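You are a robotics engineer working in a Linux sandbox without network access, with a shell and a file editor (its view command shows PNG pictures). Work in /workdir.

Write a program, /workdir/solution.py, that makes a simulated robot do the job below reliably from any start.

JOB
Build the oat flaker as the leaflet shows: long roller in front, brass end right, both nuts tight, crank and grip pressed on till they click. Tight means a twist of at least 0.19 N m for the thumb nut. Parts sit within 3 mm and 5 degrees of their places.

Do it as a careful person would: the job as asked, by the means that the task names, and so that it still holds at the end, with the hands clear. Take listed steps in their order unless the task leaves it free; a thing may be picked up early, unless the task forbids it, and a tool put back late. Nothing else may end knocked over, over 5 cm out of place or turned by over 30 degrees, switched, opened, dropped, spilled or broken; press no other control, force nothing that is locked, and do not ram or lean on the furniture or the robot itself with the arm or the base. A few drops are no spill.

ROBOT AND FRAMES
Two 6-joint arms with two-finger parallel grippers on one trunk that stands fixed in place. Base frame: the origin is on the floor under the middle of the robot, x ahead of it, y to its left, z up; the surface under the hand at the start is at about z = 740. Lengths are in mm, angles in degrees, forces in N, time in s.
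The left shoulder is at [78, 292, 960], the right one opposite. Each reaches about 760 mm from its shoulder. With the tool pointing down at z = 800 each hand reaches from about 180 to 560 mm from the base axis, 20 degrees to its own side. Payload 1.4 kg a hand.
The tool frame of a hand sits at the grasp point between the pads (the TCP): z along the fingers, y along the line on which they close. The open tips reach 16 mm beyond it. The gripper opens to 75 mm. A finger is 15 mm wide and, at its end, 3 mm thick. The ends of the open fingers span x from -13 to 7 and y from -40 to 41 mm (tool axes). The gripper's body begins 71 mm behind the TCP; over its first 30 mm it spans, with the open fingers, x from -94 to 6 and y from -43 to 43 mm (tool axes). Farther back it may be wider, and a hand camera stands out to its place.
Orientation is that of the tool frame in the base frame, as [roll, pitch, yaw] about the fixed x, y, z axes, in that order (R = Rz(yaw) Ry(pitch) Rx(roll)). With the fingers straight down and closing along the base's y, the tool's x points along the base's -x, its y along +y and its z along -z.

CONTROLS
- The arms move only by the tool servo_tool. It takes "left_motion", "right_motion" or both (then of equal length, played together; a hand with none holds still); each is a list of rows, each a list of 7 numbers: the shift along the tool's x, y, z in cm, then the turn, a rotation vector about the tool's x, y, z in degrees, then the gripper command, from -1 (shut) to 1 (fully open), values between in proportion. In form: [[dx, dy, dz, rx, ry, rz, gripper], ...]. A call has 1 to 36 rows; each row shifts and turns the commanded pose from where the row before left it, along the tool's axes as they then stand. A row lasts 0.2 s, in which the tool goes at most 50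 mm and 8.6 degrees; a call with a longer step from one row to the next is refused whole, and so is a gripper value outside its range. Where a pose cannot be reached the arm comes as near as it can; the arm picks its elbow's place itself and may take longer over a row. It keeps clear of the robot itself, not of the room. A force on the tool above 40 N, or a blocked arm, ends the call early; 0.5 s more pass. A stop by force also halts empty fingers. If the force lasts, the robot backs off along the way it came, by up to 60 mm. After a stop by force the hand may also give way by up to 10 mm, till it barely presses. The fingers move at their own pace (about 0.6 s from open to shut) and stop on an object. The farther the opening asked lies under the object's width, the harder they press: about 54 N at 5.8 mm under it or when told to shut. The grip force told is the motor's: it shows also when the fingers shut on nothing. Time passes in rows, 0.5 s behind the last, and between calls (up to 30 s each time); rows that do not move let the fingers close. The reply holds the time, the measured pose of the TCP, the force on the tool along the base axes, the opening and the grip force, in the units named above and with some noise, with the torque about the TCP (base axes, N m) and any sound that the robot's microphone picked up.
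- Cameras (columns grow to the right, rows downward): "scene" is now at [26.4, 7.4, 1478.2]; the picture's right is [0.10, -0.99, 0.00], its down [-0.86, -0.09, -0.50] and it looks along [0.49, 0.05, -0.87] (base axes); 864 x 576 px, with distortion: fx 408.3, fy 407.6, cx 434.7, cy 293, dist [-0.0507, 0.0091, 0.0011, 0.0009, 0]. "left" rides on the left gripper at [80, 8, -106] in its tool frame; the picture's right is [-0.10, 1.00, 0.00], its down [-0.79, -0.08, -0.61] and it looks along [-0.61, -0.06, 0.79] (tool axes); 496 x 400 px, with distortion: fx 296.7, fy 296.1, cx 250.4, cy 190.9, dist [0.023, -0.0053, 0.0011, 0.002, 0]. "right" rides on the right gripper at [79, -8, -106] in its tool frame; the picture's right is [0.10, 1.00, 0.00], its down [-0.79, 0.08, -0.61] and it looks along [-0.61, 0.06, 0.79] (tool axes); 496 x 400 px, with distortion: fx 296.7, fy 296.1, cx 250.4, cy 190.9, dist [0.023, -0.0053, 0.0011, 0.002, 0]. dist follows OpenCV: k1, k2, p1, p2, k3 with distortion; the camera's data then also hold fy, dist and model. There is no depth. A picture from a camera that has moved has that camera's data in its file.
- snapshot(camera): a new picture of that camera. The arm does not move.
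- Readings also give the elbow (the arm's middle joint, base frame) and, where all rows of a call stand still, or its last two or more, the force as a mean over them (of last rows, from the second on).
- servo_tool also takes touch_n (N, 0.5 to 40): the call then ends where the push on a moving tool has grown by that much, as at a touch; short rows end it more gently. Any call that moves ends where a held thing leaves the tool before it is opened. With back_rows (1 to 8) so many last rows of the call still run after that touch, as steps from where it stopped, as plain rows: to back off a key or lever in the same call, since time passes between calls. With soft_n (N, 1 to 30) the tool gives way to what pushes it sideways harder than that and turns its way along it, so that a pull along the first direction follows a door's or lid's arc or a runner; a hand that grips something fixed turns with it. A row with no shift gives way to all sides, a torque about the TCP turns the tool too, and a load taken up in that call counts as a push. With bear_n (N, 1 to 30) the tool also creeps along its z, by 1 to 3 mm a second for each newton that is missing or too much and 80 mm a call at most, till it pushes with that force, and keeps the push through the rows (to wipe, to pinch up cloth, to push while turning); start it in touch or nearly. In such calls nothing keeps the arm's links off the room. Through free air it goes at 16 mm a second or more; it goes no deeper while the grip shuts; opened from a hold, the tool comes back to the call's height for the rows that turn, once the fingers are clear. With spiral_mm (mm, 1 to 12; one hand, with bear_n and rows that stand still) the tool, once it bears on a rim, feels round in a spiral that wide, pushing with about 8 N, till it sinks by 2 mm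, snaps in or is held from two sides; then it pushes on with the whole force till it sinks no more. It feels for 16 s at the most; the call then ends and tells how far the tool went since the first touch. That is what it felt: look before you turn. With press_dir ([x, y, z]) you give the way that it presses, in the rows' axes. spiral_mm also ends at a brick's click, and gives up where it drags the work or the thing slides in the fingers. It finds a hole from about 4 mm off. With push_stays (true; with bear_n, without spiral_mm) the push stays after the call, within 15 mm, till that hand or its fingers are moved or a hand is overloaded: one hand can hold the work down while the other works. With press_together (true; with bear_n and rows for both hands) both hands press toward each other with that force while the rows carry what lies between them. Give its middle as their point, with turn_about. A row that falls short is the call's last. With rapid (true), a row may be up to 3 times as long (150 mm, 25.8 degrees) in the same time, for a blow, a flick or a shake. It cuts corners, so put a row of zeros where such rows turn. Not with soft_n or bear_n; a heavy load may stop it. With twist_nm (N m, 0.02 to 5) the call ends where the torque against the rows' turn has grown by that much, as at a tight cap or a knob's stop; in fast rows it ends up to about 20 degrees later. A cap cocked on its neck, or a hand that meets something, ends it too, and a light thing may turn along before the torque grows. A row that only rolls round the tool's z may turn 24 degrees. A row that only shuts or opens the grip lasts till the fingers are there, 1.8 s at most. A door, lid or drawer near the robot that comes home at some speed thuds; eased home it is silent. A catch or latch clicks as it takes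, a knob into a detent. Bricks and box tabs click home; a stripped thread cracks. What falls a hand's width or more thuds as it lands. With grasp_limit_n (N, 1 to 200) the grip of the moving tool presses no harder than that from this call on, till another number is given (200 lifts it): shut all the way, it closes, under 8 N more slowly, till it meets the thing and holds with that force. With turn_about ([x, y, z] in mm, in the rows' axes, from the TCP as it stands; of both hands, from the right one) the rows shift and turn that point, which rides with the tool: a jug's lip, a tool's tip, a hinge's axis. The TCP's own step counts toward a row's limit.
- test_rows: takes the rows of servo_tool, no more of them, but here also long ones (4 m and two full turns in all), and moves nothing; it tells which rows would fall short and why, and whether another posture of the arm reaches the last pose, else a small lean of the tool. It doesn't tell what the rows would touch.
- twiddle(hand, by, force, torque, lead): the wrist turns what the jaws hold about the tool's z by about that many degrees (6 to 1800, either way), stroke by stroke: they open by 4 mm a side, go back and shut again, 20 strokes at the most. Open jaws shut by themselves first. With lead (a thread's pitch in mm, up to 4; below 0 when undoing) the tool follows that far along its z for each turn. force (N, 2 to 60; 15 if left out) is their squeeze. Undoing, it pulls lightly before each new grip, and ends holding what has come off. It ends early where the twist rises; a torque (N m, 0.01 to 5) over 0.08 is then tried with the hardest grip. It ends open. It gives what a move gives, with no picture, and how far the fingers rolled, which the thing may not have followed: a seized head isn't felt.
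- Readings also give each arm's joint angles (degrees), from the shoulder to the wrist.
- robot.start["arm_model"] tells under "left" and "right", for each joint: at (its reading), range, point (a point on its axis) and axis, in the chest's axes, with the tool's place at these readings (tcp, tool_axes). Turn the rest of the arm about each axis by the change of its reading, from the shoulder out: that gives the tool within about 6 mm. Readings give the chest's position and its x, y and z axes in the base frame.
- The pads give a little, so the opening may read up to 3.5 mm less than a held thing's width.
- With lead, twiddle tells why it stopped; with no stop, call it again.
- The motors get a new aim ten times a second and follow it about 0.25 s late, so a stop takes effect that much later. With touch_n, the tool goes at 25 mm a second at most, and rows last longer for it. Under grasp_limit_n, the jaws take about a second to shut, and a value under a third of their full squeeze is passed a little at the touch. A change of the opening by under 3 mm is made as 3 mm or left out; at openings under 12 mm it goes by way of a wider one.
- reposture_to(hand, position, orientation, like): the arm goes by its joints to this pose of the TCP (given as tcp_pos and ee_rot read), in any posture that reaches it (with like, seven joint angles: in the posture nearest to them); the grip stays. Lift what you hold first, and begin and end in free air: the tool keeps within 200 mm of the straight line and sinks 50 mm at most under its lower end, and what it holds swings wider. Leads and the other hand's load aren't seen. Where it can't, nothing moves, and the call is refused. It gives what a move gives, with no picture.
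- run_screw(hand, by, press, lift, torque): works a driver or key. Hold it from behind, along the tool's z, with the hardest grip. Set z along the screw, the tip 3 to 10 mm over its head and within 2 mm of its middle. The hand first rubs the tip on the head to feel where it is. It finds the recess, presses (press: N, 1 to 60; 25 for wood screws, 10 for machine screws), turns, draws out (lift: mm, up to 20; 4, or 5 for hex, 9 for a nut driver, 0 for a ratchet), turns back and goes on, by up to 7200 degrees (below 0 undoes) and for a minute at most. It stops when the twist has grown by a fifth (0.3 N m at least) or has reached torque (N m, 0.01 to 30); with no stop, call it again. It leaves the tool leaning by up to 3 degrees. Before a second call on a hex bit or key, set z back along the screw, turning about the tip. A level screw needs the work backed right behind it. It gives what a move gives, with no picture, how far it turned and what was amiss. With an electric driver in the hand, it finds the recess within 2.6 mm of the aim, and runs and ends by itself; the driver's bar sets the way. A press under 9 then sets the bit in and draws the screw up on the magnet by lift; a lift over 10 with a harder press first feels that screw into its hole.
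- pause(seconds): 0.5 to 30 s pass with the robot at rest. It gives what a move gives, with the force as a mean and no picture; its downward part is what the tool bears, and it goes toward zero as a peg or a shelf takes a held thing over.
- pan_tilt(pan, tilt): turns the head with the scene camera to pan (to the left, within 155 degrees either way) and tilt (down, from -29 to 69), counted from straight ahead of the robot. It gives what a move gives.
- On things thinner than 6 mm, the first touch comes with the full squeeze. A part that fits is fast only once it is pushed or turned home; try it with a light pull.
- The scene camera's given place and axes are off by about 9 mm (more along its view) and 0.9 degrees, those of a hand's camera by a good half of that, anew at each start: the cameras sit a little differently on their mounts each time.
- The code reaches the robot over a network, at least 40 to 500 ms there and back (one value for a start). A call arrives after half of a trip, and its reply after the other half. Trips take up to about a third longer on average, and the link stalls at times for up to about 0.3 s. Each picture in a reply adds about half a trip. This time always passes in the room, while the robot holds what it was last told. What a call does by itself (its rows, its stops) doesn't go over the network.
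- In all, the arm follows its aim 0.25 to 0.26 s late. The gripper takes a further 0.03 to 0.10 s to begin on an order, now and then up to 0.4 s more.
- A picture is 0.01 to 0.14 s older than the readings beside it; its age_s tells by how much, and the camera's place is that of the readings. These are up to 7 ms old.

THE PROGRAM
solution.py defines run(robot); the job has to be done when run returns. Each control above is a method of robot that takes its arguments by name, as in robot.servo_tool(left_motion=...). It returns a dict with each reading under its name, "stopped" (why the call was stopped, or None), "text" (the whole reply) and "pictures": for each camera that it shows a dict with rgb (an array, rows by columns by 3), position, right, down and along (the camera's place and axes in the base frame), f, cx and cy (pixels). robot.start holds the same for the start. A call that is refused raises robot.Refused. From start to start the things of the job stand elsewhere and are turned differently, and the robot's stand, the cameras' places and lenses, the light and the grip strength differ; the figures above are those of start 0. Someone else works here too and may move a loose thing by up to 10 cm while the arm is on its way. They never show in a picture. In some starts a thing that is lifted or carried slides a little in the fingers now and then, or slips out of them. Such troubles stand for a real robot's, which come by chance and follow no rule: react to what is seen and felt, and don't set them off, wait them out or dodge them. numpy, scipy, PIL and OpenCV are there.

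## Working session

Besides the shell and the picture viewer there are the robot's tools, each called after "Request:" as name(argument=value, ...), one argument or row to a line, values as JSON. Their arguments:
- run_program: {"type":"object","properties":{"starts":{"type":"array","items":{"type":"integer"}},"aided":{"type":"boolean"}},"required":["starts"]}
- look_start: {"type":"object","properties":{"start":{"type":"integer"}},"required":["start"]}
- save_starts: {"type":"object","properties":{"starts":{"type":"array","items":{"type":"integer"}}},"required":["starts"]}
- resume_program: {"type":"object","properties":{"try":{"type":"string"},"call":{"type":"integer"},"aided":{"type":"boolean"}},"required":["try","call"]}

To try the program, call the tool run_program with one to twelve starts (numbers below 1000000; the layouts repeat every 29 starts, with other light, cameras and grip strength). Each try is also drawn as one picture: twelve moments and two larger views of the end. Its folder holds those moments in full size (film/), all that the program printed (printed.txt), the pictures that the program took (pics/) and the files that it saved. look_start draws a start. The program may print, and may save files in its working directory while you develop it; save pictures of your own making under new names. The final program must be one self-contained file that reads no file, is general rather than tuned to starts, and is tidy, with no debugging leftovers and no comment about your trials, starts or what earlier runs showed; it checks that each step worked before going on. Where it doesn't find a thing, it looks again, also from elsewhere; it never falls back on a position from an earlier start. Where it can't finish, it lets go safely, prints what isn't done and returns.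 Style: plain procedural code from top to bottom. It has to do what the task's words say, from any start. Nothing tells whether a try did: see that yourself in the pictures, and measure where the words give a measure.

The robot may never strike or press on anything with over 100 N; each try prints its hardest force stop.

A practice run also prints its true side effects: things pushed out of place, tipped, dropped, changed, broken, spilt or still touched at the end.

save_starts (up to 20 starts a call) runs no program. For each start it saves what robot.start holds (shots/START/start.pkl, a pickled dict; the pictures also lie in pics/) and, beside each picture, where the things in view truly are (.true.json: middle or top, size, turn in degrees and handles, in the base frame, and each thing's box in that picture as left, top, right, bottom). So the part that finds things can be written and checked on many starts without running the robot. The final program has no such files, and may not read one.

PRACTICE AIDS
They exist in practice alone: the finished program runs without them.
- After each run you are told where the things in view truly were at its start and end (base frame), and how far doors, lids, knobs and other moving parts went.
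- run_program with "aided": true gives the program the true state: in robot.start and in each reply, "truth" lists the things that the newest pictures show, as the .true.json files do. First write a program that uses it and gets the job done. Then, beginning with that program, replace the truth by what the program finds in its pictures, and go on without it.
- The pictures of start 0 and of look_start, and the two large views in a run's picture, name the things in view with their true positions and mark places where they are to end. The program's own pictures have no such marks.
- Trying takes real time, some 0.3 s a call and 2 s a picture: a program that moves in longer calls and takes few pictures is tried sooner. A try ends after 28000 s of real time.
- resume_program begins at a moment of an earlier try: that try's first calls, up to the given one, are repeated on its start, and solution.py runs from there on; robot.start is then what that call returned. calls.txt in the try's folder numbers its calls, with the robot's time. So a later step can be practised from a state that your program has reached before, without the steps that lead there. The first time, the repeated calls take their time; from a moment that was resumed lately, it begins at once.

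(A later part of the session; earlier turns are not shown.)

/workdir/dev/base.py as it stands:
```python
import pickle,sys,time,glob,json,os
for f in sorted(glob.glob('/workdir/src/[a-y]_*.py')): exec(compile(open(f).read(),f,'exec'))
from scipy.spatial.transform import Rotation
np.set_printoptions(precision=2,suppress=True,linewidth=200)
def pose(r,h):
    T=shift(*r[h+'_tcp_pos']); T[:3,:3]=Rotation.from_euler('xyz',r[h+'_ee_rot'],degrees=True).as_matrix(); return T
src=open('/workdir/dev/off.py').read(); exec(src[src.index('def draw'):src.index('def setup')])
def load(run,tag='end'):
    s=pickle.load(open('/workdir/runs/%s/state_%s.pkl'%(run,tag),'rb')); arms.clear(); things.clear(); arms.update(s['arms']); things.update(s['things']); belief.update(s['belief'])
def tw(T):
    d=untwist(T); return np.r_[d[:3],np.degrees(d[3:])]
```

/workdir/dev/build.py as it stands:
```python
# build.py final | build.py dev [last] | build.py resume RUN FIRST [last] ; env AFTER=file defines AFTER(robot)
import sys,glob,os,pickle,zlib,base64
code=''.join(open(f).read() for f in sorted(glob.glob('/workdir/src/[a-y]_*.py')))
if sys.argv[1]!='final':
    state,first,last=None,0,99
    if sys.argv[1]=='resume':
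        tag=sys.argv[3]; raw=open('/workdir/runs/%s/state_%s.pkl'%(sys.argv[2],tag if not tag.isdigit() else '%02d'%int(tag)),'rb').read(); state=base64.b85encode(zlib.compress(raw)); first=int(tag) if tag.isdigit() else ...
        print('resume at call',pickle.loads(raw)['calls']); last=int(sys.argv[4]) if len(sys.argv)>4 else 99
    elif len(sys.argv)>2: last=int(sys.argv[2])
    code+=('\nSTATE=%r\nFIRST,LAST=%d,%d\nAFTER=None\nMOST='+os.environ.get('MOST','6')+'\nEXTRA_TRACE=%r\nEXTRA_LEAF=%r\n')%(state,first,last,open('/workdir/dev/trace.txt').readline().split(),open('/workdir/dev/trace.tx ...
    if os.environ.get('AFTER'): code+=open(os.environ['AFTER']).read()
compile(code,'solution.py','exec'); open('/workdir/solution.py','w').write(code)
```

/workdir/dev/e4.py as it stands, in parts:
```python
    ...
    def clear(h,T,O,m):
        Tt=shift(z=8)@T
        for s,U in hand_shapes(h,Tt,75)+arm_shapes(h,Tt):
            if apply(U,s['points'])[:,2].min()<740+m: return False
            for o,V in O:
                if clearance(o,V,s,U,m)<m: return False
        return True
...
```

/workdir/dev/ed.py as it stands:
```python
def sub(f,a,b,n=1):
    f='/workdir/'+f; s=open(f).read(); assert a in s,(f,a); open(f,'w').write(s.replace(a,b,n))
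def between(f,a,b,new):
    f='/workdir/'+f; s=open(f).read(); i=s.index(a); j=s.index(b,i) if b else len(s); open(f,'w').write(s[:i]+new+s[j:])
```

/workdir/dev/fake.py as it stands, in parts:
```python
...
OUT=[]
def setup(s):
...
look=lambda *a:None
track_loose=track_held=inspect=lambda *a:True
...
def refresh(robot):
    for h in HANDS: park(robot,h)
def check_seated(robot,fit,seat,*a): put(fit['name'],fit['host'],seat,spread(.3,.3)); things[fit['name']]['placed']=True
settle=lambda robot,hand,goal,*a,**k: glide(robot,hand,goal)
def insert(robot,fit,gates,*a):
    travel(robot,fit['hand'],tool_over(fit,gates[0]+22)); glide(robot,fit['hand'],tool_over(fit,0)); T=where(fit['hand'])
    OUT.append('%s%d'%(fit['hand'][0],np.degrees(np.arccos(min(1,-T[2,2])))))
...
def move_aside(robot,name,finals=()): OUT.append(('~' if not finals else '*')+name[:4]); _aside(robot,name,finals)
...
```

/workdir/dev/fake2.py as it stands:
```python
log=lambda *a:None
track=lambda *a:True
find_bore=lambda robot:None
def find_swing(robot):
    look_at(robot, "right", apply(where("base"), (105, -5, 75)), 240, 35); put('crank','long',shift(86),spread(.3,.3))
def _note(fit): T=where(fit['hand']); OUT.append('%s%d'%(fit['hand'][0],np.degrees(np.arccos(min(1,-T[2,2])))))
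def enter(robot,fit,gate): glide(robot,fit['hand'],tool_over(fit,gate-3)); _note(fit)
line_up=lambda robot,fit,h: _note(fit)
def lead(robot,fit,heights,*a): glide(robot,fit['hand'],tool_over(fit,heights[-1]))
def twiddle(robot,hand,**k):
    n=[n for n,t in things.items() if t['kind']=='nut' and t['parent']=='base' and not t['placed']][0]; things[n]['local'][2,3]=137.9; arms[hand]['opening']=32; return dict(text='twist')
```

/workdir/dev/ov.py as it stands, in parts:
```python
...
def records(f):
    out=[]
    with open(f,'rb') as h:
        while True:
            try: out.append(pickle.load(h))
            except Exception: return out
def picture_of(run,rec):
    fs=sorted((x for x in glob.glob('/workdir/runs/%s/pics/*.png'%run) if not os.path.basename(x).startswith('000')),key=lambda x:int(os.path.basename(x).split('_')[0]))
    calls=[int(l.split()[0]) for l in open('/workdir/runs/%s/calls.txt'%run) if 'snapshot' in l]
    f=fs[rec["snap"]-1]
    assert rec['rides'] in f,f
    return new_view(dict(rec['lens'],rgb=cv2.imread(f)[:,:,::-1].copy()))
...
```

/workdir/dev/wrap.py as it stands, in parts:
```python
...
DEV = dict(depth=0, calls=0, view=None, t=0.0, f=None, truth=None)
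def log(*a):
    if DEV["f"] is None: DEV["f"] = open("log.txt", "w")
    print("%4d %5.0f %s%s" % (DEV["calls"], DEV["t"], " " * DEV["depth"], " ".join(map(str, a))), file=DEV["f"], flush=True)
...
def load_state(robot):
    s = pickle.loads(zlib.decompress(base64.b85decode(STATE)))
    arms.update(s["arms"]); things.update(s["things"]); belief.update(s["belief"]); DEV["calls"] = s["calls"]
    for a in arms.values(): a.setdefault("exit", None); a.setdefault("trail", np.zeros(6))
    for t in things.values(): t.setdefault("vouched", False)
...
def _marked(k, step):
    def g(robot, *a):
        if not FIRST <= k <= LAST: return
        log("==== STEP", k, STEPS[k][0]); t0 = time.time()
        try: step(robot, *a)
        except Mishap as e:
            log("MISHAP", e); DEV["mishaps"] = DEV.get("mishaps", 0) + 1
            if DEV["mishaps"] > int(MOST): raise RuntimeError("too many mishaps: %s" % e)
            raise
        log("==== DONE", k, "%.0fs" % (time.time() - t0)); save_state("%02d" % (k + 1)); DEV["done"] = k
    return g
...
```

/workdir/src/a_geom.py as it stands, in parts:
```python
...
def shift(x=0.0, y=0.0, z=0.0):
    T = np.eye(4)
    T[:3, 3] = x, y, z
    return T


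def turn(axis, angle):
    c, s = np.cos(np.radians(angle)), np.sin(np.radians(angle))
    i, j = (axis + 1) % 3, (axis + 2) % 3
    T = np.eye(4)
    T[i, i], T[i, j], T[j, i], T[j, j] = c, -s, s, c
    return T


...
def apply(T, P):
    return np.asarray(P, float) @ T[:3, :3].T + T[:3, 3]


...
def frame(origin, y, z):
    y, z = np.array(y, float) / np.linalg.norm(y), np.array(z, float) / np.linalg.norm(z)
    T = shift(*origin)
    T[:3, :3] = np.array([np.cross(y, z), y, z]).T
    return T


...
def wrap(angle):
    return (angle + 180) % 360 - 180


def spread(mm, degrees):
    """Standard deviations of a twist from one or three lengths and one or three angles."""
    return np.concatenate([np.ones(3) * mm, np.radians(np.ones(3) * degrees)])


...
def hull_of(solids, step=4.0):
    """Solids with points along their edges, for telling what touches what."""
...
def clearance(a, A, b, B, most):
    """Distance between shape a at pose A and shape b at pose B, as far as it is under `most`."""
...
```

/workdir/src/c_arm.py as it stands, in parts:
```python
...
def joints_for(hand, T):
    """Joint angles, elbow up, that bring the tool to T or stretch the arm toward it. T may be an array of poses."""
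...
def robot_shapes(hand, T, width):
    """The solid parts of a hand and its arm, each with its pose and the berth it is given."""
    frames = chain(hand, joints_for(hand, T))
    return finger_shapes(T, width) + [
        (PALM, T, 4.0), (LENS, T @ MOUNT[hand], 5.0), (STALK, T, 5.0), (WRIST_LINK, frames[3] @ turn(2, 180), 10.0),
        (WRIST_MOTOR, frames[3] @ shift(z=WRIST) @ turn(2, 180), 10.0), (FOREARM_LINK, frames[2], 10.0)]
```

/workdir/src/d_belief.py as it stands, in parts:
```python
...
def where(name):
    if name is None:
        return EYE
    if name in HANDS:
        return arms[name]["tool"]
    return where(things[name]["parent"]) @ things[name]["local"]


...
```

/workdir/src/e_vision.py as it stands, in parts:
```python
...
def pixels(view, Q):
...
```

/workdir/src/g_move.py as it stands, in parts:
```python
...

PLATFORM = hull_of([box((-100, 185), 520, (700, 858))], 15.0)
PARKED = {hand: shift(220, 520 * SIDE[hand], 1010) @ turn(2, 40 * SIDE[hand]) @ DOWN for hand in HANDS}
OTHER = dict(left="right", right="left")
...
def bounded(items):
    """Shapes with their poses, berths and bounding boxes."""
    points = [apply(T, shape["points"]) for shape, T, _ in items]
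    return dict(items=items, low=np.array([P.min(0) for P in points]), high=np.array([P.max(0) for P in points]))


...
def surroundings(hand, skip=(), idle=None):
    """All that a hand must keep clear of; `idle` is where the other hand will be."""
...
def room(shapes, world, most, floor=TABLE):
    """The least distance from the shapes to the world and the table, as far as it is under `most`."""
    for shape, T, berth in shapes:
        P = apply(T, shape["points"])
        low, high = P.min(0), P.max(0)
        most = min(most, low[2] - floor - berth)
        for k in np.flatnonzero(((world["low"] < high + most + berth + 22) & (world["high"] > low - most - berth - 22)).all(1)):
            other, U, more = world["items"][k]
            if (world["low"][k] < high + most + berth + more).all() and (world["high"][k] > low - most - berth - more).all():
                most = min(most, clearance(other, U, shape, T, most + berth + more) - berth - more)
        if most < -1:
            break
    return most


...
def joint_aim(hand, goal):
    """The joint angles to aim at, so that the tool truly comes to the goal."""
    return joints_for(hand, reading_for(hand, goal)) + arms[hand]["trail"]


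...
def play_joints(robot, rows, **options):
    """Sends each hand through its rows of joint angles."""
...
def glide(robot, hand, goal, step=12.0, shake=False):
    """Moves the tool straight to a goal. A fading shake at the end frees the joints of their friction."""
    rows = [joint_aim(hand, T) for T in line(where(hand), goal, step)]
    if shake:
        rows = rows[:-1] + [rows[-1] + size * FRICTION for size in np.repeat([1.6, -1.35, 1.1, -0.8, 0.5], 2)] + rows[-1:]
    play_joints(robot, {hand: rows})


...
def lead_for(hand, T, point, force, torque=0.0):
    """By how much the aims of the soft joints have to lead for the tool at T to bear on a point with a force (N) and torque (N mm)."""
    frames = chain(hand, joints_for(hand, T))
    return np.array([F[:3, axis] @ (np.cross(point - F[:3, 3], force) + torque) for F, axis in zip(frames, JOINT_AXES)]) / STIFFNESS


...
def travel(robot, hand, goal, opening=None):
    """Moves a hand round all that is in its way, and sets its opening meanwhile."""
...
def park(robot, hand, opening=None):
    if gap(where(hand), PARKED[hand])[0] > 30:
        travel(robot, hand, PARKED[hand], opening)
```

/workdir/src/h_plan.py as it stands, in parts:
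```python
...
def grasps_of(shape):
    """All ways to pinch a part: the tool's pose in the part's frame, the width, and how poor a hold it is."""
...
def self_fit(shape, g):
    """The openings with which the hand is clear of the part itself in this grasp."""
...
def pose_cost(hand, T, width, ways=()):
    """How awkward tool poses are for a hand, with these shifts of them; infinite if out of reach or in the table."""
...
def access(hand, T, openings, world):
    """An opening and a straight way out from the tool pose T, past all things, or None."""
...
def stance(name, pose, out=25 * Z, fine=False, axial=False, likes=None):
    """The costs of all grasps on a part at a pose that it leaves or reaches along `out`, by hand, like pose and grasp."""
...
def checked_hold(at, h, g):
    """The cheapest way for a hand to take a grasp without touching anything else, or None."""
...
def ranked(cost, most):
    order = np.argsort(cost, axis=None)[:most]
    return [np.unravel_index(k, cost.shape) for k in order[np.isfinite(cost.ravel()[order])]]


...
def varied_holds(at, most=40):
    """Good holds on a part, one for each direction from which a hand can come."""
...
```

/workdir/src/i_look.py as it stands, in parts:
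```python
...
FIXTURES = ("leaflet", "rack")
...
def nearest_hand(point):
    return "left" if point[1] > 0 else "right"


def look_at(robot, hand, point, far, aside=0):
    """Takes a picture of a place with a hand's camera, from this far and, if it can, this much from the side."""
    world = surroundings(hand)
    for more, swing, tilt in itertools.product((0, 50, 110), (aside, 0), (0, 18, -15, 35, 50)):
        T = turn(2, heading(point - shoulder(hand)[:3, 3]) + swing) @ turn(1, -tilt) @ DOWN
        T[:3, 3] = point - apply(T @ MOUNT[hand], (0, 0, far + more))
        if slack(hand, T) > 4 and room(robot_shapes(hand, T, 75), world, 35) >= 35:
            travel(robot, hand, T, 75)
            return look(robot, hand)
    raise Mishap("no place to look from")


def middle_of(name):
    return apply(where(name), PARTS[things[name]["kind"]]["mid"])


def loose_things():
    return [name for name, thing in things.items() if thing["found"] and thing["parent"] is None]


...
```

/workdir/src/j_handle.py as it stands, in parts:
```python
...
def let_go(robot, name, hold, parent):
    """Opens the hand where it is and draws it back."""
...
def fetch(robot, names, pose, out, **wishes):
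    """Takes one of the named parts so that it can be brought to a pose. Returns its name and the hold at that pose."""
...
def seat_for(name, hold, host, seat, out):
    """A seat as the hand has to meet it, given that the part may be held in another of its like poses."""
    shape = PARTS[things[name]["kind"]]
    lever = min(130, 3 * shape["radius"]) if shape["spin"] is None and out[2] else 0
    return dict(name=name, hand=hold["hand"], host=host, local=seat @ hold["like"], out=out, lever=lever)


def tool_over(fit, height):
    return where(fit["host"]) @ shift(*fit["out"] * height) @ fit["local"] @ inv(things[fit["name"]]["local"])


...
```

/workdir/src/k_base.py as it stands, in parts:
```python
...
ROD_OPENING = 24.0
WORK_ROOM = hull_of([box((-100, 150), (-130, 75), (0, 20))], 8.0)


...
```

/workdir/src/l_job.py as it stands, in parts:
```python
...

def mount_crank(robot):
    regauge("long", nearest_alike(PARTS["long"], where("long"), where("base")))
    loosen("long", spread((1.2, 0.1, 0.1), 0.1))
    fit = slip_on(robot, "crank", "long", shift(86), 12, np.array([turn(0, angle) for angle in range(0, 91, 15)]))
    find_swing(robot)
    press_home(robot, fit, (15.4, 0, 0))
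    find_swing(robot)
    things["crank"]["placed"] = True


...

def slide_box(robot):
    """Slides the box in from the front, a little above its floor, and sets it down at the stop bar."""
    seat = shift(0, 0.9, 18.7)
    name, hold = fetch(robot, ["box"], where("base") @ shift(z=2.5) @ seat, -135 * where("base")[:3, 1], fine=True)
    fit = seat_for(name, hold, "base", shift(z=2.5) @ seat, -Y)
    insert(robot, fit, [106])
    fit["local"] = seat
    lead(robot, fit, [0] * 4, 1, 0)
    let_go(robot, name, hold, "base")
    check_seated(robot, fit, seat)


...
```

```bash
cd /workdir; export OMP_NUM_THREADS=1; cat > /tmp/e.py <<'E'
exec(open('/workdir/dev/ed.py').read())
between('dev/fake.py',"if __name__=='__main__':",None,'''def keep(f): pickle.dump(dict(arms=arms,things=things,belief=belief),open(f,'wb'))
def back(s,k):
    S=pickle.load(open('/tmp/fk/%d_%d.pkl'%(s,k),'rb')); arms.clear(); things.clear(); arms.update(S['arms']); things.update(S['things']); belief.update(S['belief'])
os.makedirs('/tmp/fk',exist_ok=True)
if __name__=='__main__':
  for s in map(int,sys.argv[1:]):
    setup(s); OUT.clear(); t0=time.time(); worst=0; first=int(os.environ.get('F',0))
    if first:
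        if not os.path.exists('/tmp/fk/%d_%d.pkl'%(s,first)): continue
        back(s,first)
    for k,(label,step,*d) in list(enumerate(STEPS))[first:int(os.environ.get('N',99))]:
        t1=time.time(); keep('/tmp/fk/%d_%d.pkl'%(s,k))
        try: refresh(None); step(None,*d); worst=max(worst,time.time()-t1)
        except Mishap as e: OUT.append('\\n   FAIL %d %s: %s'%(k,label,e)); keep('/tmp/fk/%d_99.pkl'%s); break
    print(s,'%.0fs/%.0f'%(time.time()-t0,worst),' '.join(OUT),flush=True)
''')
E
python3 /tmp/e.py; (python3 dev/fake.py 0 6 & python3 dev/fake.py 1 21; wait) ; cat > /tmp/t.py <<'E'
__name__='x'; exec(open('/workdir/dev/fake.py').read())
def parts(hand,T,w,world,most=20): return np.array([room([s],world,most) for s in robot_shapes(hand,T,w)]).round()
back(1,99)
name='grip'; hand='right'; way=-where('base')[:3,0]; point=apply(where(name),(47,0,0)); print(point,way)
opts=[(dip,swing,roll) for dip in range(0, 50, 10) for swing in range(-30, 31, 15) for roll in range(0, 360, 30)]
poses = np.array([frame(point, np.cross(Z, way), way) @ turn(1, dip) @ turn(0, swing) @ turn(2, roll) @ shift(-0.6, 0, -16) for dip,swing,roll in opts])
strain = [np.linalg.norm(lead_for(hand, T, point, way)[3:]) for T in poses]
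cost = pose_cost(hand, poses, 0, (-30 * way, 0 * way)) + 4 * np.array(strain) + 4 * (1 - poses[:, :3, 2] @ way)
worlds = surroundings(hand, (), PARKED[OTHER[hand]]), surroundings(hand, (name,'crank'), PARKED[OTHER[hand]])
empty=bounded([(PLATFORM,EYE,0)])
for k, in ranked(cost,12): print(opts[k],'%.2f %.2f'%(cost[k],strain[k]),joints_for(hand,poses[k]).round(),parts(hand,shift(*-12*way)@poses[k],0,worlds[0]),parts(hand,shift(*-12*way)@poses[k],0,empty))
back(6,99)
seat=where('base')@shift(0,.9,21.2); at=stance('box',seat,-135*where('base')[:3,1],fine=True); g=grasps_of(PARTS['box']); seen=set()
for h,v,k in ranked(at['cost']+g['cost'],4000):
    if g['width'][k]>10 and self_fit(PARTS['box'],k) and len(seen)<14:
        T=at['tools'][v,k]; key=(h,*T[:3,1:3].round(2).ravel())
        r=parts(HANDS[h],T,25,at['worlds'][h])
        if key in seen or r.min()<0: continue
        seen.add(key); print(h,T[:3,2].round(2),T[:3,1].round(2),joints_for(HANDS[h],T).round(),r,parts(HANDS[h],shift(*at['out'])@T,15,at['worlds'][h]))
print(len(seen),np.isfinite(at['cost'][:,:,g['width']>10]).sum())
E
python3 /tmp/t.py
```

```text
1 26s/6 ~grip ~nut  ~bear ~bear slide7/7(105,65) l29 l44 l15 l29 l15 l15 l21 l59 l45 l45 r29 l0 *nut  l0 r29 *grip r60 
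   FAIL 15 grip: there is no room to press the grip on
0 33s/4 ~nut  ~bear ~bear slide6/6(65,105) l29 l29 l14 l15 l15 l14 l21 l60 l15 *keep l30 r29 l0 l0 l15 *grip 
   FAIL 15 grip: the grip cannot be reached
21 13s/2 ~cran ~bear slide7/7(65,105) l29 l44 l14 r15 l30 l0 l21 l60 l30 l30 r30 *nut  l0 r0 l15 r46 
   FAIL 15 grip: there is no room to press the grip on
6 27s/6 ~grip ~nut  ~bear ~bear slide7/7(65,65) l29 l44 l15 r15 l44 l30 l21 l60 l15 l15 r30 l0 *nut  *nut  l0 r0 r45 r60 r45 
   FAIL 18 box: the place of the box cannot be reached
[386.4 -93.2 777.5] [ 0.  1. -0.]
(20, 0, 90) 2.63 0.30 [  5.  51.  98.  16. -69.  16.] [ -2.  -2.  -1.  20.  20.  20. -11.  20.] [20. 20. 19. 20. 20. 20. 20. 20.]
(20, 15, 90) 2.65 0.29 [  5.  47. 120. -33. -62.  44.] [-1. -1.  4. 20. 20. 20. 18. 20.] [20. 20. 17. 20. 20. 20. 20. 20.]
(10, 15, 90) 3.00 0.12 [  4.  59. 119. -60. -69.  62.] [-1. -1. -6. 20. 20. 20. -1. 20.] [20. 20.  2. 20. 20. 20. 12. 20.]
(30, 0, 90) 3.15 0.48 [  8.  46.  98.  23. -59.  15.] [-1. -2.  3. 20. 20. 20. 10. 20.] [20 20 20 20 20 20 20 20]
(30, 15, 90) 3.16 0.47 [  8.  39. 119. -16. -53.  36.] [-1. -1.  5. 20. 20. 20. 20. 20.] [20 20 20 20 20 20 20 20]
(10, 0, 90) 3.33 0.09 [  4.  56.  99.   2. -79.  23.] [ -2.  -2.  -5.  20.  15.  14. -11.  20.] [20. 20.  3. 20. 20. 20. 18. 20.]
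(30, 0, 60) 3.52 0.58 [  9.  41. 101.  22. -59. -12.] [ 3. -0.  4. 20. 20. 20. 20. 20.] [20 20 20 20 20 20 20 20]
(30, 15, 120) 3.71 0.39 [  6.  43. 120. -19. -53.  63.] [-2. -2. -6. 20. 20. 20. 20. 20.] [20. 20.  6. 20. 20. 20. 20. 20.]
(20, 0, 60) 3.73 0.40 [  7.  46. 102.  15. -69. -11.] [ 1. -2. -0.  5. 20. 20.  8. 20.] [20. 20. 20.  5. 20. 20. 20. 20.]
(30, 15, 60) 3.73 0.57 [ 10.  35. 121. -16. -51.   8.] [ 2. -0.  3. 19. 20. 20. 20. 20.] [20. 20. 20. 19. 20. 20. 20. 20.]
(40, 15, 120) 3.81 0.56 [  9.  36. 119.  -6. -44.  59.] [-2. -2. 11. 20. 20. 20. 20. 20.] [20 20 20 20 20 20 20 20]
(40, 0, 120) 3.83 0.56 [  8.  44.  99.  28. -49.  43.] [-2. -2.  6. 20. 20. 20. 16. 20.] [20 20 20 20 20 20 20 20]
1 [ 0.5  -0.43 -0.75] [ 0.   -0.87  0.5 ] [  70.   66.   46.   85.   38. -112.] [15.  9. 11.  7.  5. 20.  4. 20.] [-60. -79. -82.  20.  20.  20. -46.  20.]
1 430
```

```bash
cd /workdir; export OMP_NUM_THREADS=1; cat > /tmp/t.py <<'E'
__name__='x'; exec(open('/workdir/dev/fake.py').read())
def parts(hand,T,w,world,most=20): return np.array([room([s],world,most) for s in robot_shapes(hand,T,w)]).round()
back(6,99); print(where('base')[:3,3])
for y in (-30,30,100):
  things['base']['local']=shift(405,y,740)@turn(2,-90); way=where('base')[:3,1]
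  print('site',y)
  for h in (45,52,56,60):
    seat=where('base')@shift(0,.9-h,21.2); at=stance('box',seat,-(116-h)*way,fine=True); H=varied_holds(at,6)
    print(' h',h,[(x['hand'][0],round(float(x['cost']),1),grasps_of(PARTS['box'])['pose'][x['g']][:3,3].round().tolist(),grasps_of(PARTS['box'])['pose'][x['g']][:3,2].round(1).tolist()) for x in H[:3]])
  put('box','base',shift(0,.9-58,18.7),spread(.1,.1)); point=apply(where('box'),(0,-67.8,26))
  for hand in HANDS:
    opts=[(dip,swing,roll) for dip in range(10, 91, 10) for swing in range(-60, 61, 15) for roll in range(0, 360, 30)]
    poses = np.array([frame(point, np.cross(Z, way), way) @ turn(1, dip) @ turn(0, swing) @ turn(2, roll) @ shift(-0.6, 0, -16) for dip,swing,roll in opts])
    cost = pose_cost(hand, poses, 0, (-15 * way, 58 * way))+ (1 - poses[:, :3, 2] @ way)
    W=surroundings(hand,('box',),PARKED[OTHER[hand]]); res=[]
    for k, in ranked(cost,600):
        r=min(room(robot_shapes(hand, shift(*way * ahead) @ poses[k], 0), W, 20) for ahead in (-15,58))
        if r>3: res.append((opts[k],round(float(cost[k]),1),round(float(r))))
    print(' ',hand,len(res),res[:5])
  put('box',None,shift(600,-400,740),spread(1,1))
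E
python3 /tmp/t.py
```

```text
[405.  80. 740.]
site -30
 h 45 []
 h 52 []
 h 56 []
 h 60 []
  left 0 []
  right 0 []
site 30
 h 45 []
 h 52 []
 h 56 []
 h 60 []
  left 0 []
  right 0 []
site 100
 h 45 []
 h 52 []
 h 56 []
 h 60 []
  left 0 []
  right 0 []
```

```bash
cd /workdir; export OMP_NUM_THREADS=1; cat > /tmp/t.py <<'E'
__name__='x'; exec(open('/workdir/dev/fake.py').read())
def parts(hand,T,w,world,most=20): return np.array([room([s],world,most) for s in robot_shapes(hand,T,w)]).round()
back(6,99); print([ (n,t['parent']) for n,t in things.items() if t['found'] and t['parent'] is None])
things['base']['local']=shift(405,30,740)@turn(2,-90); way=where('base')[:3,1]
for h in (60,116):
  for hand in HANDS:
    W=surroundings(hand,('box',),PARKED[OTHER[hand]])
    for roll in (90,-90):
        T=shift(405-47-h,30,740+21+40+13)@turn(2,roll)@DOWN; print(h,hand,roll,joints_for(hand,T).round(),parts(hand,T,13,W))
E
python3 /tmp/t.py; python3 - <<'E'
__name__='x'; exec(open('/workdir/dev/ov.py').read())
R=records('/workdir/runs/018_start0/looks.pkl'); r=[x for x in R if x['rides']=='scene'][0]; v=picture_of('018_start0',r); im=v['rgb'][:,:,::-1].copy()
for x,z,c in ((185,858,(0,255,0)),(150,858,(255,0,255)),(220,740,(0,255,255))):
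    P=np.array([(x,y,z) for y in range(-520,521,20)],float); uv=pixels(v,apply(inv(r['cam']),P))
    for u in uv: cv2.circle(im,tuple(u.round().astype(int)),1,c,-1)
cv2.imwrite('/tmp/m.png',cv2.resize(im,None,fx=1.4,fy=1.4))
E
```

```text
[('base', None), ('box', None), ('leaflet', None), ('rack', None)]
60 left 90 [ -44.   23.  103.   54.    0. -134.] [ 20.  19.   2.  20.  20.  17. -13.  20.]
60 left -90 [-53.  35.  83.  61.   0.  37.] [20. 20.  2. 20. 20. 20.  3. 20.]
60 right 90 [ 58.  45.  66.  69.   0. -32.] [20. 19.  2. 20. 20. 20.  4. 20.]
60 right -90 [ 50.  31.  90.  59.   0. 140.] [ 20.  20.   2.  20.  20.  13. -13.  20.]
116 left 90 [ -51.   16.  113.   51.    0. -141.] [20 20 20 20 20 20 20 20]
116 left -90 [-60.  30.  93.  58.   0.  30.] [20 20 20 20 20 20 20 20]
116 right 90 [ 64.  40.  76.  64.   0. -26.] [20 20 20 20 20 20 20 20]
116 right -90 [ 58.  25. 100.  55.   0. 148.] [20 20 20 20 20 20 20 20]
```

View /tmp/m.png

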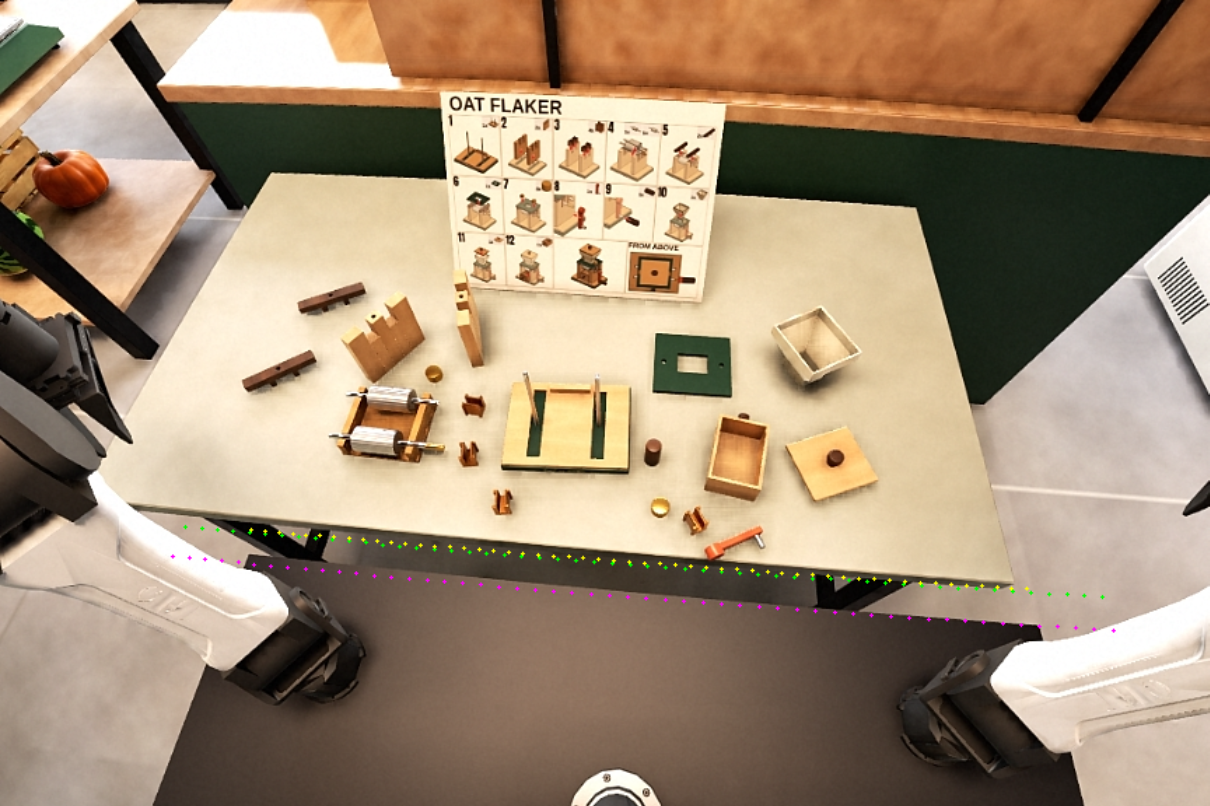

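```bash
cd /workdir; export OMP_NUM_THREADS=1; sed -i 's/PLATFORM = hull_of(\[box((-100, 185), 520, (700, 858))\], 15.0)/PLATFORM = hull_of([box((-100, 160), 420, (700, 862))], 15.0)/' src/g_move.py; cat > /tmp/t.py <<'E'
__name__='x'; exec(open('/workdir/dev/fake.py').read())
def parts(hand,T,w,world,most=20): return np.array([room([s],world,most) for s in robot_shapes(hand,T,w)]).round()
back(6,99); print(where('base')[:3,3]); G=grasps_of(PARTS['box'])
things['rack']['found']=False
for y in (-30,30,100):
  things['base']['local']=shift(405,y,740)@turn(2,-90); way=where('base')[:3,1]
  print('site',y)
  for h in (0,25,45,56,60):
    seat=where('base')@shift(0,.9-h,21.2); at=stance('box',seat,-(116-h)*way,fine=True); H=[]; t0=time.time()
    for hh,g in ranked(at['cost'].min(1)+G['cost'],9000):
        x=checked_hold(at,hh,g)
        if x: H.append(x)
    print(' h',h,len(H),'%.0fs'%(time.time()-t0),[(x['hand'][0],round(float(x['cost']),1),G['pose'][x['g']][:3,3].round().tolist(),G['pose'][x['g']][:3,2].round(1).tolist()) for x in H[:2]])
  put('box','base',shift(0,.9-58,18.7),spread(.1,.1)); point=apply(where('box'),(0,-67.8,26))
  for hand in HANDS:
    opts=[(dip,swing,roll) for dip in range(10, 91, 10) for swing in range(-60, 61, 15) for roll in range(0, 360, 30)]
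    poses = np.array([frame(point, np.cross(Z, way), way) @ turn(1, dip) @ turn(0, swing) @ turn(2, roll) @ shift(-0.6, 0, -16) for dip,swing,roll in opts])
    cost = pose_cost(hand, poses, 0, (-15 * way, 58 * way))+ (1 - poses[:, :3, 2] @ way)
    W=surroundings(hand,('box',),PARKED[OTHER[hand]]); res=[]
    for k, in ranked(cost,600):
        r=min(room(robot_shapes(hand, shift(*way * ahead) @ poses[k], 0), W, 20) for ahead in (-15,58))
        if r>3: res.append((opts[k],round(float(cost[k]),1),round(float(r))))
    print(' ',hand,len(res),res[:5])
  put('box',None,shift(600,-400,740),spread(1,1))
E
python3 /tmp/t.py
```

```text
[405.  80. 740.]
site -30
 h 0 0 2s []
 h 25 0 2s []
 h 45 0 2s []
 h 56 0 2s []
 h 60 0 2s []
  left 0 []
  right 0 []
site 30
 h 0 0 2s []
 h 25 0 1s []
 h 45 0 2s []
 h 56 0 2s []
 h 60 0 2s []
  left 0 []
  right 0 []
site 100
 h 0 0 2s []
 h 25 0 1s []
 h 45 0 2s []
 h 56 0 2s []
 h 60 0 2s []
  left 0 []
  right 0 []
```

```bash
cd /workdir; export OMP_NUM_THREADS=1; cat > /tmp/t.py <<'E'
__name__='x'; exec(open('/workdir/dev/fake.py').read())
def parts(hand,T,w,world,most=20): return np.array([room([s],world,most) for s in robot_shapes(hand,T,w)]).round(1)
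back(6,99); G=grasps_of(PARTS['box']); things['rack']['found']=False
things['base']['local']=shift(405,30,740)@turn(2,-90); way=where('base')[:3,1]; h=60
seat=where('base')@shift(0,.9-h,21.2); at=stance('box',seat,-(116-h)*way,fine=True)
for g in np.flatnonzero((abs(G['pose'][:,1,3]+48.2)<.1)&(G['pose'][:,2,2]<-.99)):
    T=at['tools'][0,g]; print(G['pose'][g][:3,3],at['cost'][:,0,g],self_fit(PARTS['box'],g),parts('left',T,13,at['worlds'][0]),parts('left',shift(z=45)@T,13,at['worlds'][0]))
put('box','base',shift(0,.9-58,18.7),spread(.1,.1)); point=apply(where('box'),(0,-67.8,26)); W=surroundings('left',('box',),PARKED['right'])
for dip in (70,60,50,40):
  for roll in (90,270):
    T=frame(point, np.cross(Z, way), way) @ turn(1, dip) @ turn(2, roll) @ shift(-0.6, 0, -16)
    print(dip,roll,joints_for('left',T).round(),parts('left',shift(*-15*way)@T,0,W),parts('left',shift(*58*way)@T,0,W))
E
python3 /tmp/t.py
```

```text
[  5.  -48.2  40. ] [ inf 0.34] [] [ 20.   19.8   2.3  20.   20.   13.3 -13.2  20. ] [20.  20.  12.3 20.  20.  20.  -0.4 20. ]
[  1.5 -48.2  47. ] [ inf 0.36] [] [ 20.   19.8   2.3  20.   20.   16.1 -11.9  20. ] [20.  20.  12.3 20.  20.  20.   2.5 20. ]
[ -0.5 -48.2  53. ] [ inf 0.38] [np.float64(19.85), np.float64(13.85), 13.0] [ 20.   19.8   2.3  20.   20.   17.7 -13.3  20. ] [20.  20.  12.3 20.  20.  20.   4.3 20. ]
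[ -4.3 -48.2  53.4] [ inf 0.38] [np.float64(19.85), np.float64(13.85), 13.0] [ 20.   19.8   2.3  20.   20.   20.  -13.7  20. ] [20.  20.  12.3 20.  20.  20.   3.9 20. ]
[  3.3 -48.2  53.4] [ inf 0.37] [np.float64(19.85), np.float64(13.85), 13.0] [ 20.   19.8   2.3  20.   20.   14.7 -13.7  20. ] [20.  20.  12.3 20.  20.  20.   4.7 20. ]
[ -5.  -48.2  40. ] [0.28  inf] [] [19.8 20.   2.3 20.  20.  20.  -1.5 20. ] [20.  20.  12.3 20.  20.  20.   8.8 20. ]
[ -1.5 -48.2  47. ] [0.29  inf] [] [19.8 20.   2.3 20.  20.  20.  -0.6 20. ] [20.  20.  12.3 20.  20.  20.  15.  20. ]
[  0.5 -48.2  53. ] [0.3 inf] [np.float64(19.85), np.float64(13.85), 13.0] [19.8 20.   2.3 20.  20.  20.   3.  20. ] [20.  20.  12.3 20.  20.  20.  20.  20. ]
[  4.3 -48.2  53.4] [0.31  inf] [np.float64(19.85), np.float64(13.85), 13.0] [19.8 20.   2.3 20.  20.  20.   5.  20. ] [20.  20.  12.3 20.  20.  20.  20.  20. ]
[ -3.3 -48.2  53.4] [0.3 inf] [np.float64(19.85), np.float64(13.85), 13.0] [19.8 20.   2.3 20.  20.  20.   2.9 20. ] [20.  20.  12.3 20.  20.  20.  20.  20. ]
70 90 [-63.  29. 101.  41. -18.  28.] [20.  20.  17.9 20.  20.  20.  20.  20. ] [11.  16.9 -3.5 20.  20.  18.8 13.8 20. ]
70 270 [ -55.   15.  122.   31.  -16. -143.] [20.  20.  17.9 20.  20.  20.  20.  20. ] [ 16.9  11.   -3.5  20.   20.   20.  -11.7  20. ]
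60 90 [-68.  28. 106.  33. -28.  25.] [20.  20.   2.4 20.  20.  20.  20.  20. ] [15.9 18.9  6.9 20.  20.  20.  20.  20. ]
60 270 [ -60.   15.  128.   21.  -26. -147.] [20.  20.   2.4 13.5 20.  20.  20.  20. ] [18.9 15.9  6.9 20.  20.  20.  10.3 20. ]
50 90 [-72.  30. 110.  25. -38.  23.] [20.  20.  -9.3  9.7  7.1 20.  11.3 20. ] [18.2 19.  20.  20.  20.  20.  19.7 20. ]
50 270 [ -65.   17.  133.   11.  -36. -149.] [20.  20.  -9.3 -1.8  7.1 20.   9.3 20. ] [19.  18.2 20.  20.  20.  20.  20.  20. ]
40 90 [-76.  33. 113.  18. -48.  22.] [ 20.   20.  -19.4  -5.6  -9.   20.  -11.7  20. ] [19.6 19.6 14.3 20.  20.  20.  -4.1 20. ]
40 270 [ -70.   22.  136.   -0.  -46. -151.] [ 20.   20.  -19.4 -17.6  -9.   20.  -13.7  20. ] [19.6 19.6 14.3 20.  20.  20.  -3.6 20. ]
```

```bash
cd /workdir; export OMP_NUM_THREADS=1; cat > /tmp/t.py <<'E'
__name__='x'; exec(open('/workdir/dev/fake.py').read())
def parts(hand,T,w,world,most=20): return np.array([room([s],world,most) for s in robot_shapes(hand,T,w)]).round(1)
back(6,99); G=grasps_of(PARTS['box']); things['rack']['found']=False
things['base']['local']=shift(405,30,740)@turn(2,-90); way=where('base')[:3,1]; h=60
seat=where('base')@shift(0,.9-h,21.2); at=stance('box',seat,-(116-h)*way,fine=True)
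for g in np.flatnonzero((abs(G['pose'][:,1,3]+48.2)<.1)&(G['pose'][:,2,2]<-.99))[7:8]:
    T=at['tools'][0,g]; W=bounded(at['worlds'][0]['items']+[(PARTS['box'],seat,0)])
    print(checked_hold(at,0,g),access('left',T,self_fit(PARTS['box'],g),W))
    for s in (0,.2,.45,.7,1): print(parts('left',shift(z=45*s)@T,13,W), parts('left',shift(*at['out']*s)@T,3.85,at['worlds'][0]))
E
python3 /tmp/t.py
```

```text
None None
[ 4.6  3.3  2.3 20.  20.  20.   3.  20. ] [20.  20.   2.3 20.  20.  20.   3.  20. ]
[ 4.6  4.6  9.3 20.  20.  20.   3.  20. ] [20.  20.  13.5 20.  20.  20.   6.3 20. ]
[12.2 12.2  4.  20.  20.  20.   8.6 20. ] [20.  20.  20.  20.  20.  20.  16.5 20. ]
[20.  20.  12.3 20.  20.  20.  12.9 20. ] [20 20 20 20 20 20 20 20]
[20.  20.  12.3 20.  20.  20.  20.  20. ] [20 20 20 20 20 20 20 20]
```

```bash
cd /workdir; export OMP_NUM_THREADS=1; cat > /tmp/e.py <<'E'
exec(open('/workdir/dev/ed.py').read())
sub('src/g_move.py','most = min(most, clearance(other, U, shape, T, most + berth + more) - berth - more)','most = min(most, clearance(other, U, shape, T, most + berth + more + 0.01) - berth - more)')
E
python3 /tmp/e.py; cat > /tmp/t.py <<'E'
__name__='x'; exec(open('/workdir/dev/fake.py').read())
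back(6,99); G=grasps_of(PARTS['box'])
things['rack']['found']=False
for y in (-30,30,100):
  things['base']['local']=shift(405,y,740)@turn(2,-90); way=where('base')[:3,1]
  print('site',y)
  for h in (0,25,45,56,60):
    seat=where('base')@shift(0,.9-h,21.2); at=stance('box',seat,-(116-h)*way,fine=True); H=[]; t0=time.time()
    for hh,g in ranked(at['cost'].min(1)+G['cost'],9000):
        x=checked_hold(at,hh,g)
        if x: H.append(x)
    print(' h',h,len(H),'%.0fs'%(time.time()-t0),[(x['hand'][0],round(float(x['cost']),1),G['pose'][x['g']][:3,3].round().tolist(),G['pose'][x['g']][:3,2].round(1).tolist()) for x in H[:2]])
E
python3 /tmp/t.py
```

```text
site -30
 h 0 0 2s []
 h 25 0 2s []
 h 45 0 2s []
 h 56 0 2s []
 h 60 14 2s [('r', 0.3, [-0.0, -48.0, 53.0], [0.0, 0.0, -1.0]), ('l', 0.4, [0.0, -48.0, 53.0], [0.0, 0.0, -1.0])]
site 30
 h 0 0 2s []
 h 25 0 1s []
 h 45 0 2s []
 h 56 0 2s []
 h 60 14 2s [('l', 0.3, [0.0, -48.0, 53.0], [0.0, 0.0, -1.0]), ('r', 0.4, [-0.0, -48.0, 53.0], [0.0, 0.0, -1.0])]
site 100
 h 0 0 2s []
 h 25 0 1s []
 h 45 0 2s []
 h 56 0 2s []
 h 60 15 2s [('r', 0.3, [6.0, -48.0, 52.0], [-0.5, 0.0, -0.9]), ('l', 0.4, [4.0, -48.0, 52.0], [-0.3, 0.0, -1.0])]
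```

```bash
cd /workdir; export OMP_NUM_THREADS=1; cat > /tmp/e.py <<'E'
exec(open('/workdir/dev/ed.py').read())
between('src/l_job.py','def slide_box','STEPS =','''def start_box(robot, seat, short):
    """Sets the box between the cheeks as far as a hand that holds its front wall can go under the deck."""
    seat = shift(y=-short) @ seat
    name, hold = fetch(robot, ["box"], where("base") @ shift(z=3) @ seat, (short - 128) * where("base")[:3, 1], fine=True)
    fit = seat_for(name, hold, "base", shift(z=3) @ seat, -Y)
    insert(robot, fit, [106 - short])
    fit["local"] = shift(y=1.0, z=-1) @ seat
    glide(robot, fit["hand"], tool_over(fit, 0), 1.5)
    let_go(robot, name, hold, "base")
    put(name, "base", seat, spread((0.7, 2, 0.3), (0.3, 0.3, 1)))
    track_loose(look(robot, fit["hand"]), "base")


def slide_box(robot):
    """Starts the box from the front and pushes it to the stop bar with a fingertip on its knob."""
    seat = shift(0, 0.9, 18.7)
    if things["box"]["parent"] != "base":
        start_box(robot, seat, 59.5)
    hand, way, short = nearest_hand(middle_of("base")), where("base")[:3, 1], seat[1, 3] - things["box"]["local"][1, 3]

    def tool(left):
        tip = frame(apply(where("base") @ seat, (0, -70.5 - left, 26)), np.cross(Z, way), way)
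        return tip @ turn(1, 50 + 0.3 * left) @ turn(2, 90 * SIDE[hand]) @ shift(-0.6, 0, -16)

    park(robot, OTHER[hand])
    travel(robot, hand, tool(short + 18), 0)
    arms[hand]["hold"] = dict(opening=0)
    track_loose(look(robot, hand), "base")
    settle(robot, hand, tool(short + 8))
    rows = [joint_aim(hand, tool(left)) for left in np.arange(short + 5, -2, -3)]
    push = lead_for(hand, tool(0), tool(0)[:3, 3], 2.5 * way)
    play_joints(robot, {hand: rows + [rows[-1] + share * push for share in (0.3, 0.6, 1, 1, 0.5, 0)]})
    put("box", "base", shift(y=min(0, apply(inv(where("base")), (where(hand) - tool(0))[:3, 3] + where("base")[:3, 3])[1])) @ seat, spread(1, 0.5))
    glide(robot, hand, tool(25), 6)
    glide(robot, hand, shift(z=50) @ tool(70), 12)
    check_seated(robot, dict(name="box", hand=hand, host="base"), seat)


''')
sub('src/l_job.py','''def mount_crank(robot):
''','''def mount_crank(robot):
    clear(robot, CRANK_ROOM, where("base"))
''')
sub('src/k_base.py','''WORK_ROOM = hull_of([box((-100, 150), (-130, 75), (0, 20))], 8.0)
''','''WORK_ROOM = hull_of([box((-100, 110), (-130, 75), (0, 20))], 8.0)
CRANK_ROOM = hull_of([box((88, 290), (-70, 35), (0, 60))], 8.0)


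def clear(robot, shape, T):
    """Moves all loose parts out of a room."""
    belief["reserved"].append((shape, T))
    for name in loose_things():
        if name != "base" and name not in FIXTURES and clearance(shape, T, PARTS[things[name]["kind"]], where(name), 1) < 1:
            move_aside(robot, name)
''')
# dev: go on after a step that failed too often
between('dev/wrap.py','''            log("MISHAP", e)''','''        log("==== DONE"''','''            log("MISHAP", e); DEV["mis", k] = DEV.get(("mis", k), 0) + 1
            if DEV["mis", k] > int(MOST):
                if k < 9: raise RuntimeError("too many mishaps: %s" % e)
                log("==== SKIPPED", k); print("skipped", k); return
            raise
''')
sub('dev/wrap.py','DEV["calls"] = s["calls"]','DEV["calls"] = s["calls"]; belief.setdefault("clicks", 0)')
E
python3 /tmp/e.py; echo "look_at slide_base recover put_away enter slide_home press_home slip_on find_swing start_box clear reach_for
tie_in plan_slide lead" > dev/trace.txt; (python3 dev/fake.py 0 6 12 20 22 24 & python3 dev/fake.py 1 9 21 23 25 16; wait)
```

```text
0 25s/5 ~nut  ~bear ~bear slide6/6(65,105) l29 l29 l0 r29 l15 l15 l21 l60 l15 *keep l30 r30 l0 l0 ~box ~grip l30 r45 r59 r45 *box r29
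1 26s/5 ~grip ~nut  ~bear ~bear slide7/7(105,65) l29 l44 l15 l29 l15 l30 l21 l60 l45 l45 r29 l0 *nut  l0 ~box ~lid r29 *grip r44 r30 r45 *box r29
6 23s/5 ~grip ~nut  ~bear ~bear slide7/7(65,65) l29 l44 l15 r29 l15 l44 l21 l60 l15 l15 r30 l0 *nut  l0 ~box ~cran ~grip *cran r15 r44 r60 r45 *box r29
9 25s/5 ~deck ~grip ~nut  ~nut  ~bear slide6/6(105,65) l29 l44 l15 r15 r30 l44 l21 l60 l45 *keep l45 r30 l0 *nut  r0 ~box ~cran r15 *grip r44 r59 r30 *box r0
21 6s/2 ~cran ~bear slide7/7(65,105) l29 l44 l14 r14 l30 *bear 
   FAIL 6 bearing: the bearing 2 cannot be reached
12 20s/5 ~grip ~nut  ~nut  ~bear ~bear ~bear slide7/7(65,65) l29 l29 l15 l14 l15 r29 l21 l60 l30 *keep l30 r29 l0 *nut  l0 ~box *cran r15 r44 r74 r44 r0
23 21s/8 ~cran ~nut  ~bear ~bear slide8/8(65,105) l29 l29 l15 l30 l15 l29 l21 l59 l15 l45 r30 l0 r0 ~box ~cran *cran *cran r30 r45 r60 r30 r29
20 19s/5 ~box ~cran ~nut  ~bear slide6/6(65,105) l29 l29 l0 r14 l29 l30 l21 l60 l45 *keep l45 r30 l0 r0 ~box ~lid *cran r30 r44 r59 r29 r29
25 15s/4 ~nut  ~bear slide8/8(65,65) l29 l29 l14 r29 l15 l15 l21 l60 l15 l45 r30 l0 *nut  l0 ~box *cran r15 l44 
   FAIL 15 grip: no place to look from
22 17s/3 ~nut  ~bear slide8/8(65,65) l29 l29 l15 r29 l15 l15 l21 l60 l30 l45 r29 l0 l0 ~box r15 r45 r59 r45 *box r29
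16 13s/3 ~hopp ~bear ~bear ~bear slide8/8(65,105) l29 l44 l14 l30 r30 l15 l21 l59 l15 *keep l45 r29 *nut  l0 r0 ~box l30 
   FAIL 14 crank: no place to look from
24 15s/3 ~nut  ~bear slide5/5(65,105) l29 l29 l15 l29 l29 r0 l21 l60 l15 l44 r29 l0 r0 ~box ~grip r0 r45 r30 r29 l0
```

```bash
cd /workdir; export OMP_NUM_THREADS=1; cat > /tmp/e.py <<'E'
exec(open('/workdir/dev/ed.py').read())
sub('src/i_look.py','itertools.product((0, 50, 110), (aside, 0), (0, 18, -15, 35, 50))','itertools.product((0, 50, 110, 180), (aside, aside / 2, 0, -25), (0, 18, -15, 35, 50))')
sub('src/k_base.py','def clear(robot, shape, T):\n    """Moves all loose parts out of a room."""','def clear(robot, shape, T, but):\n    """Moves all loose parts but one out of a room."""')
sub('src/k_base.py','if name != "base" and name not in FIXTURES and clearance(shape','if name not in ("base", but, *FIXTURES) and clearance(shape')
sub('src/l_job.py','clear(robot, CRANK_ROOM, where("base"))','clear(robot, CRANK_ROOM, where("base"), "crank")')
E
python3 /tmp/e.py; F=14 python3 dev/fake.py 25 16 0; MOST=2 python3 dev/build.py dev; cp -r src /tmp/src_020; nohup bash dev/all.sh > /tmp/all.txt 2>&1 &
```

```text
25 9s/4 ~box *cran r15 l44 r30 r44 *box r29
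16 5s/2 ~box l30 r41 l30 r45 r0
0 10s/5 ~box ~grip l30 r45 r59 r45 *box r29
```

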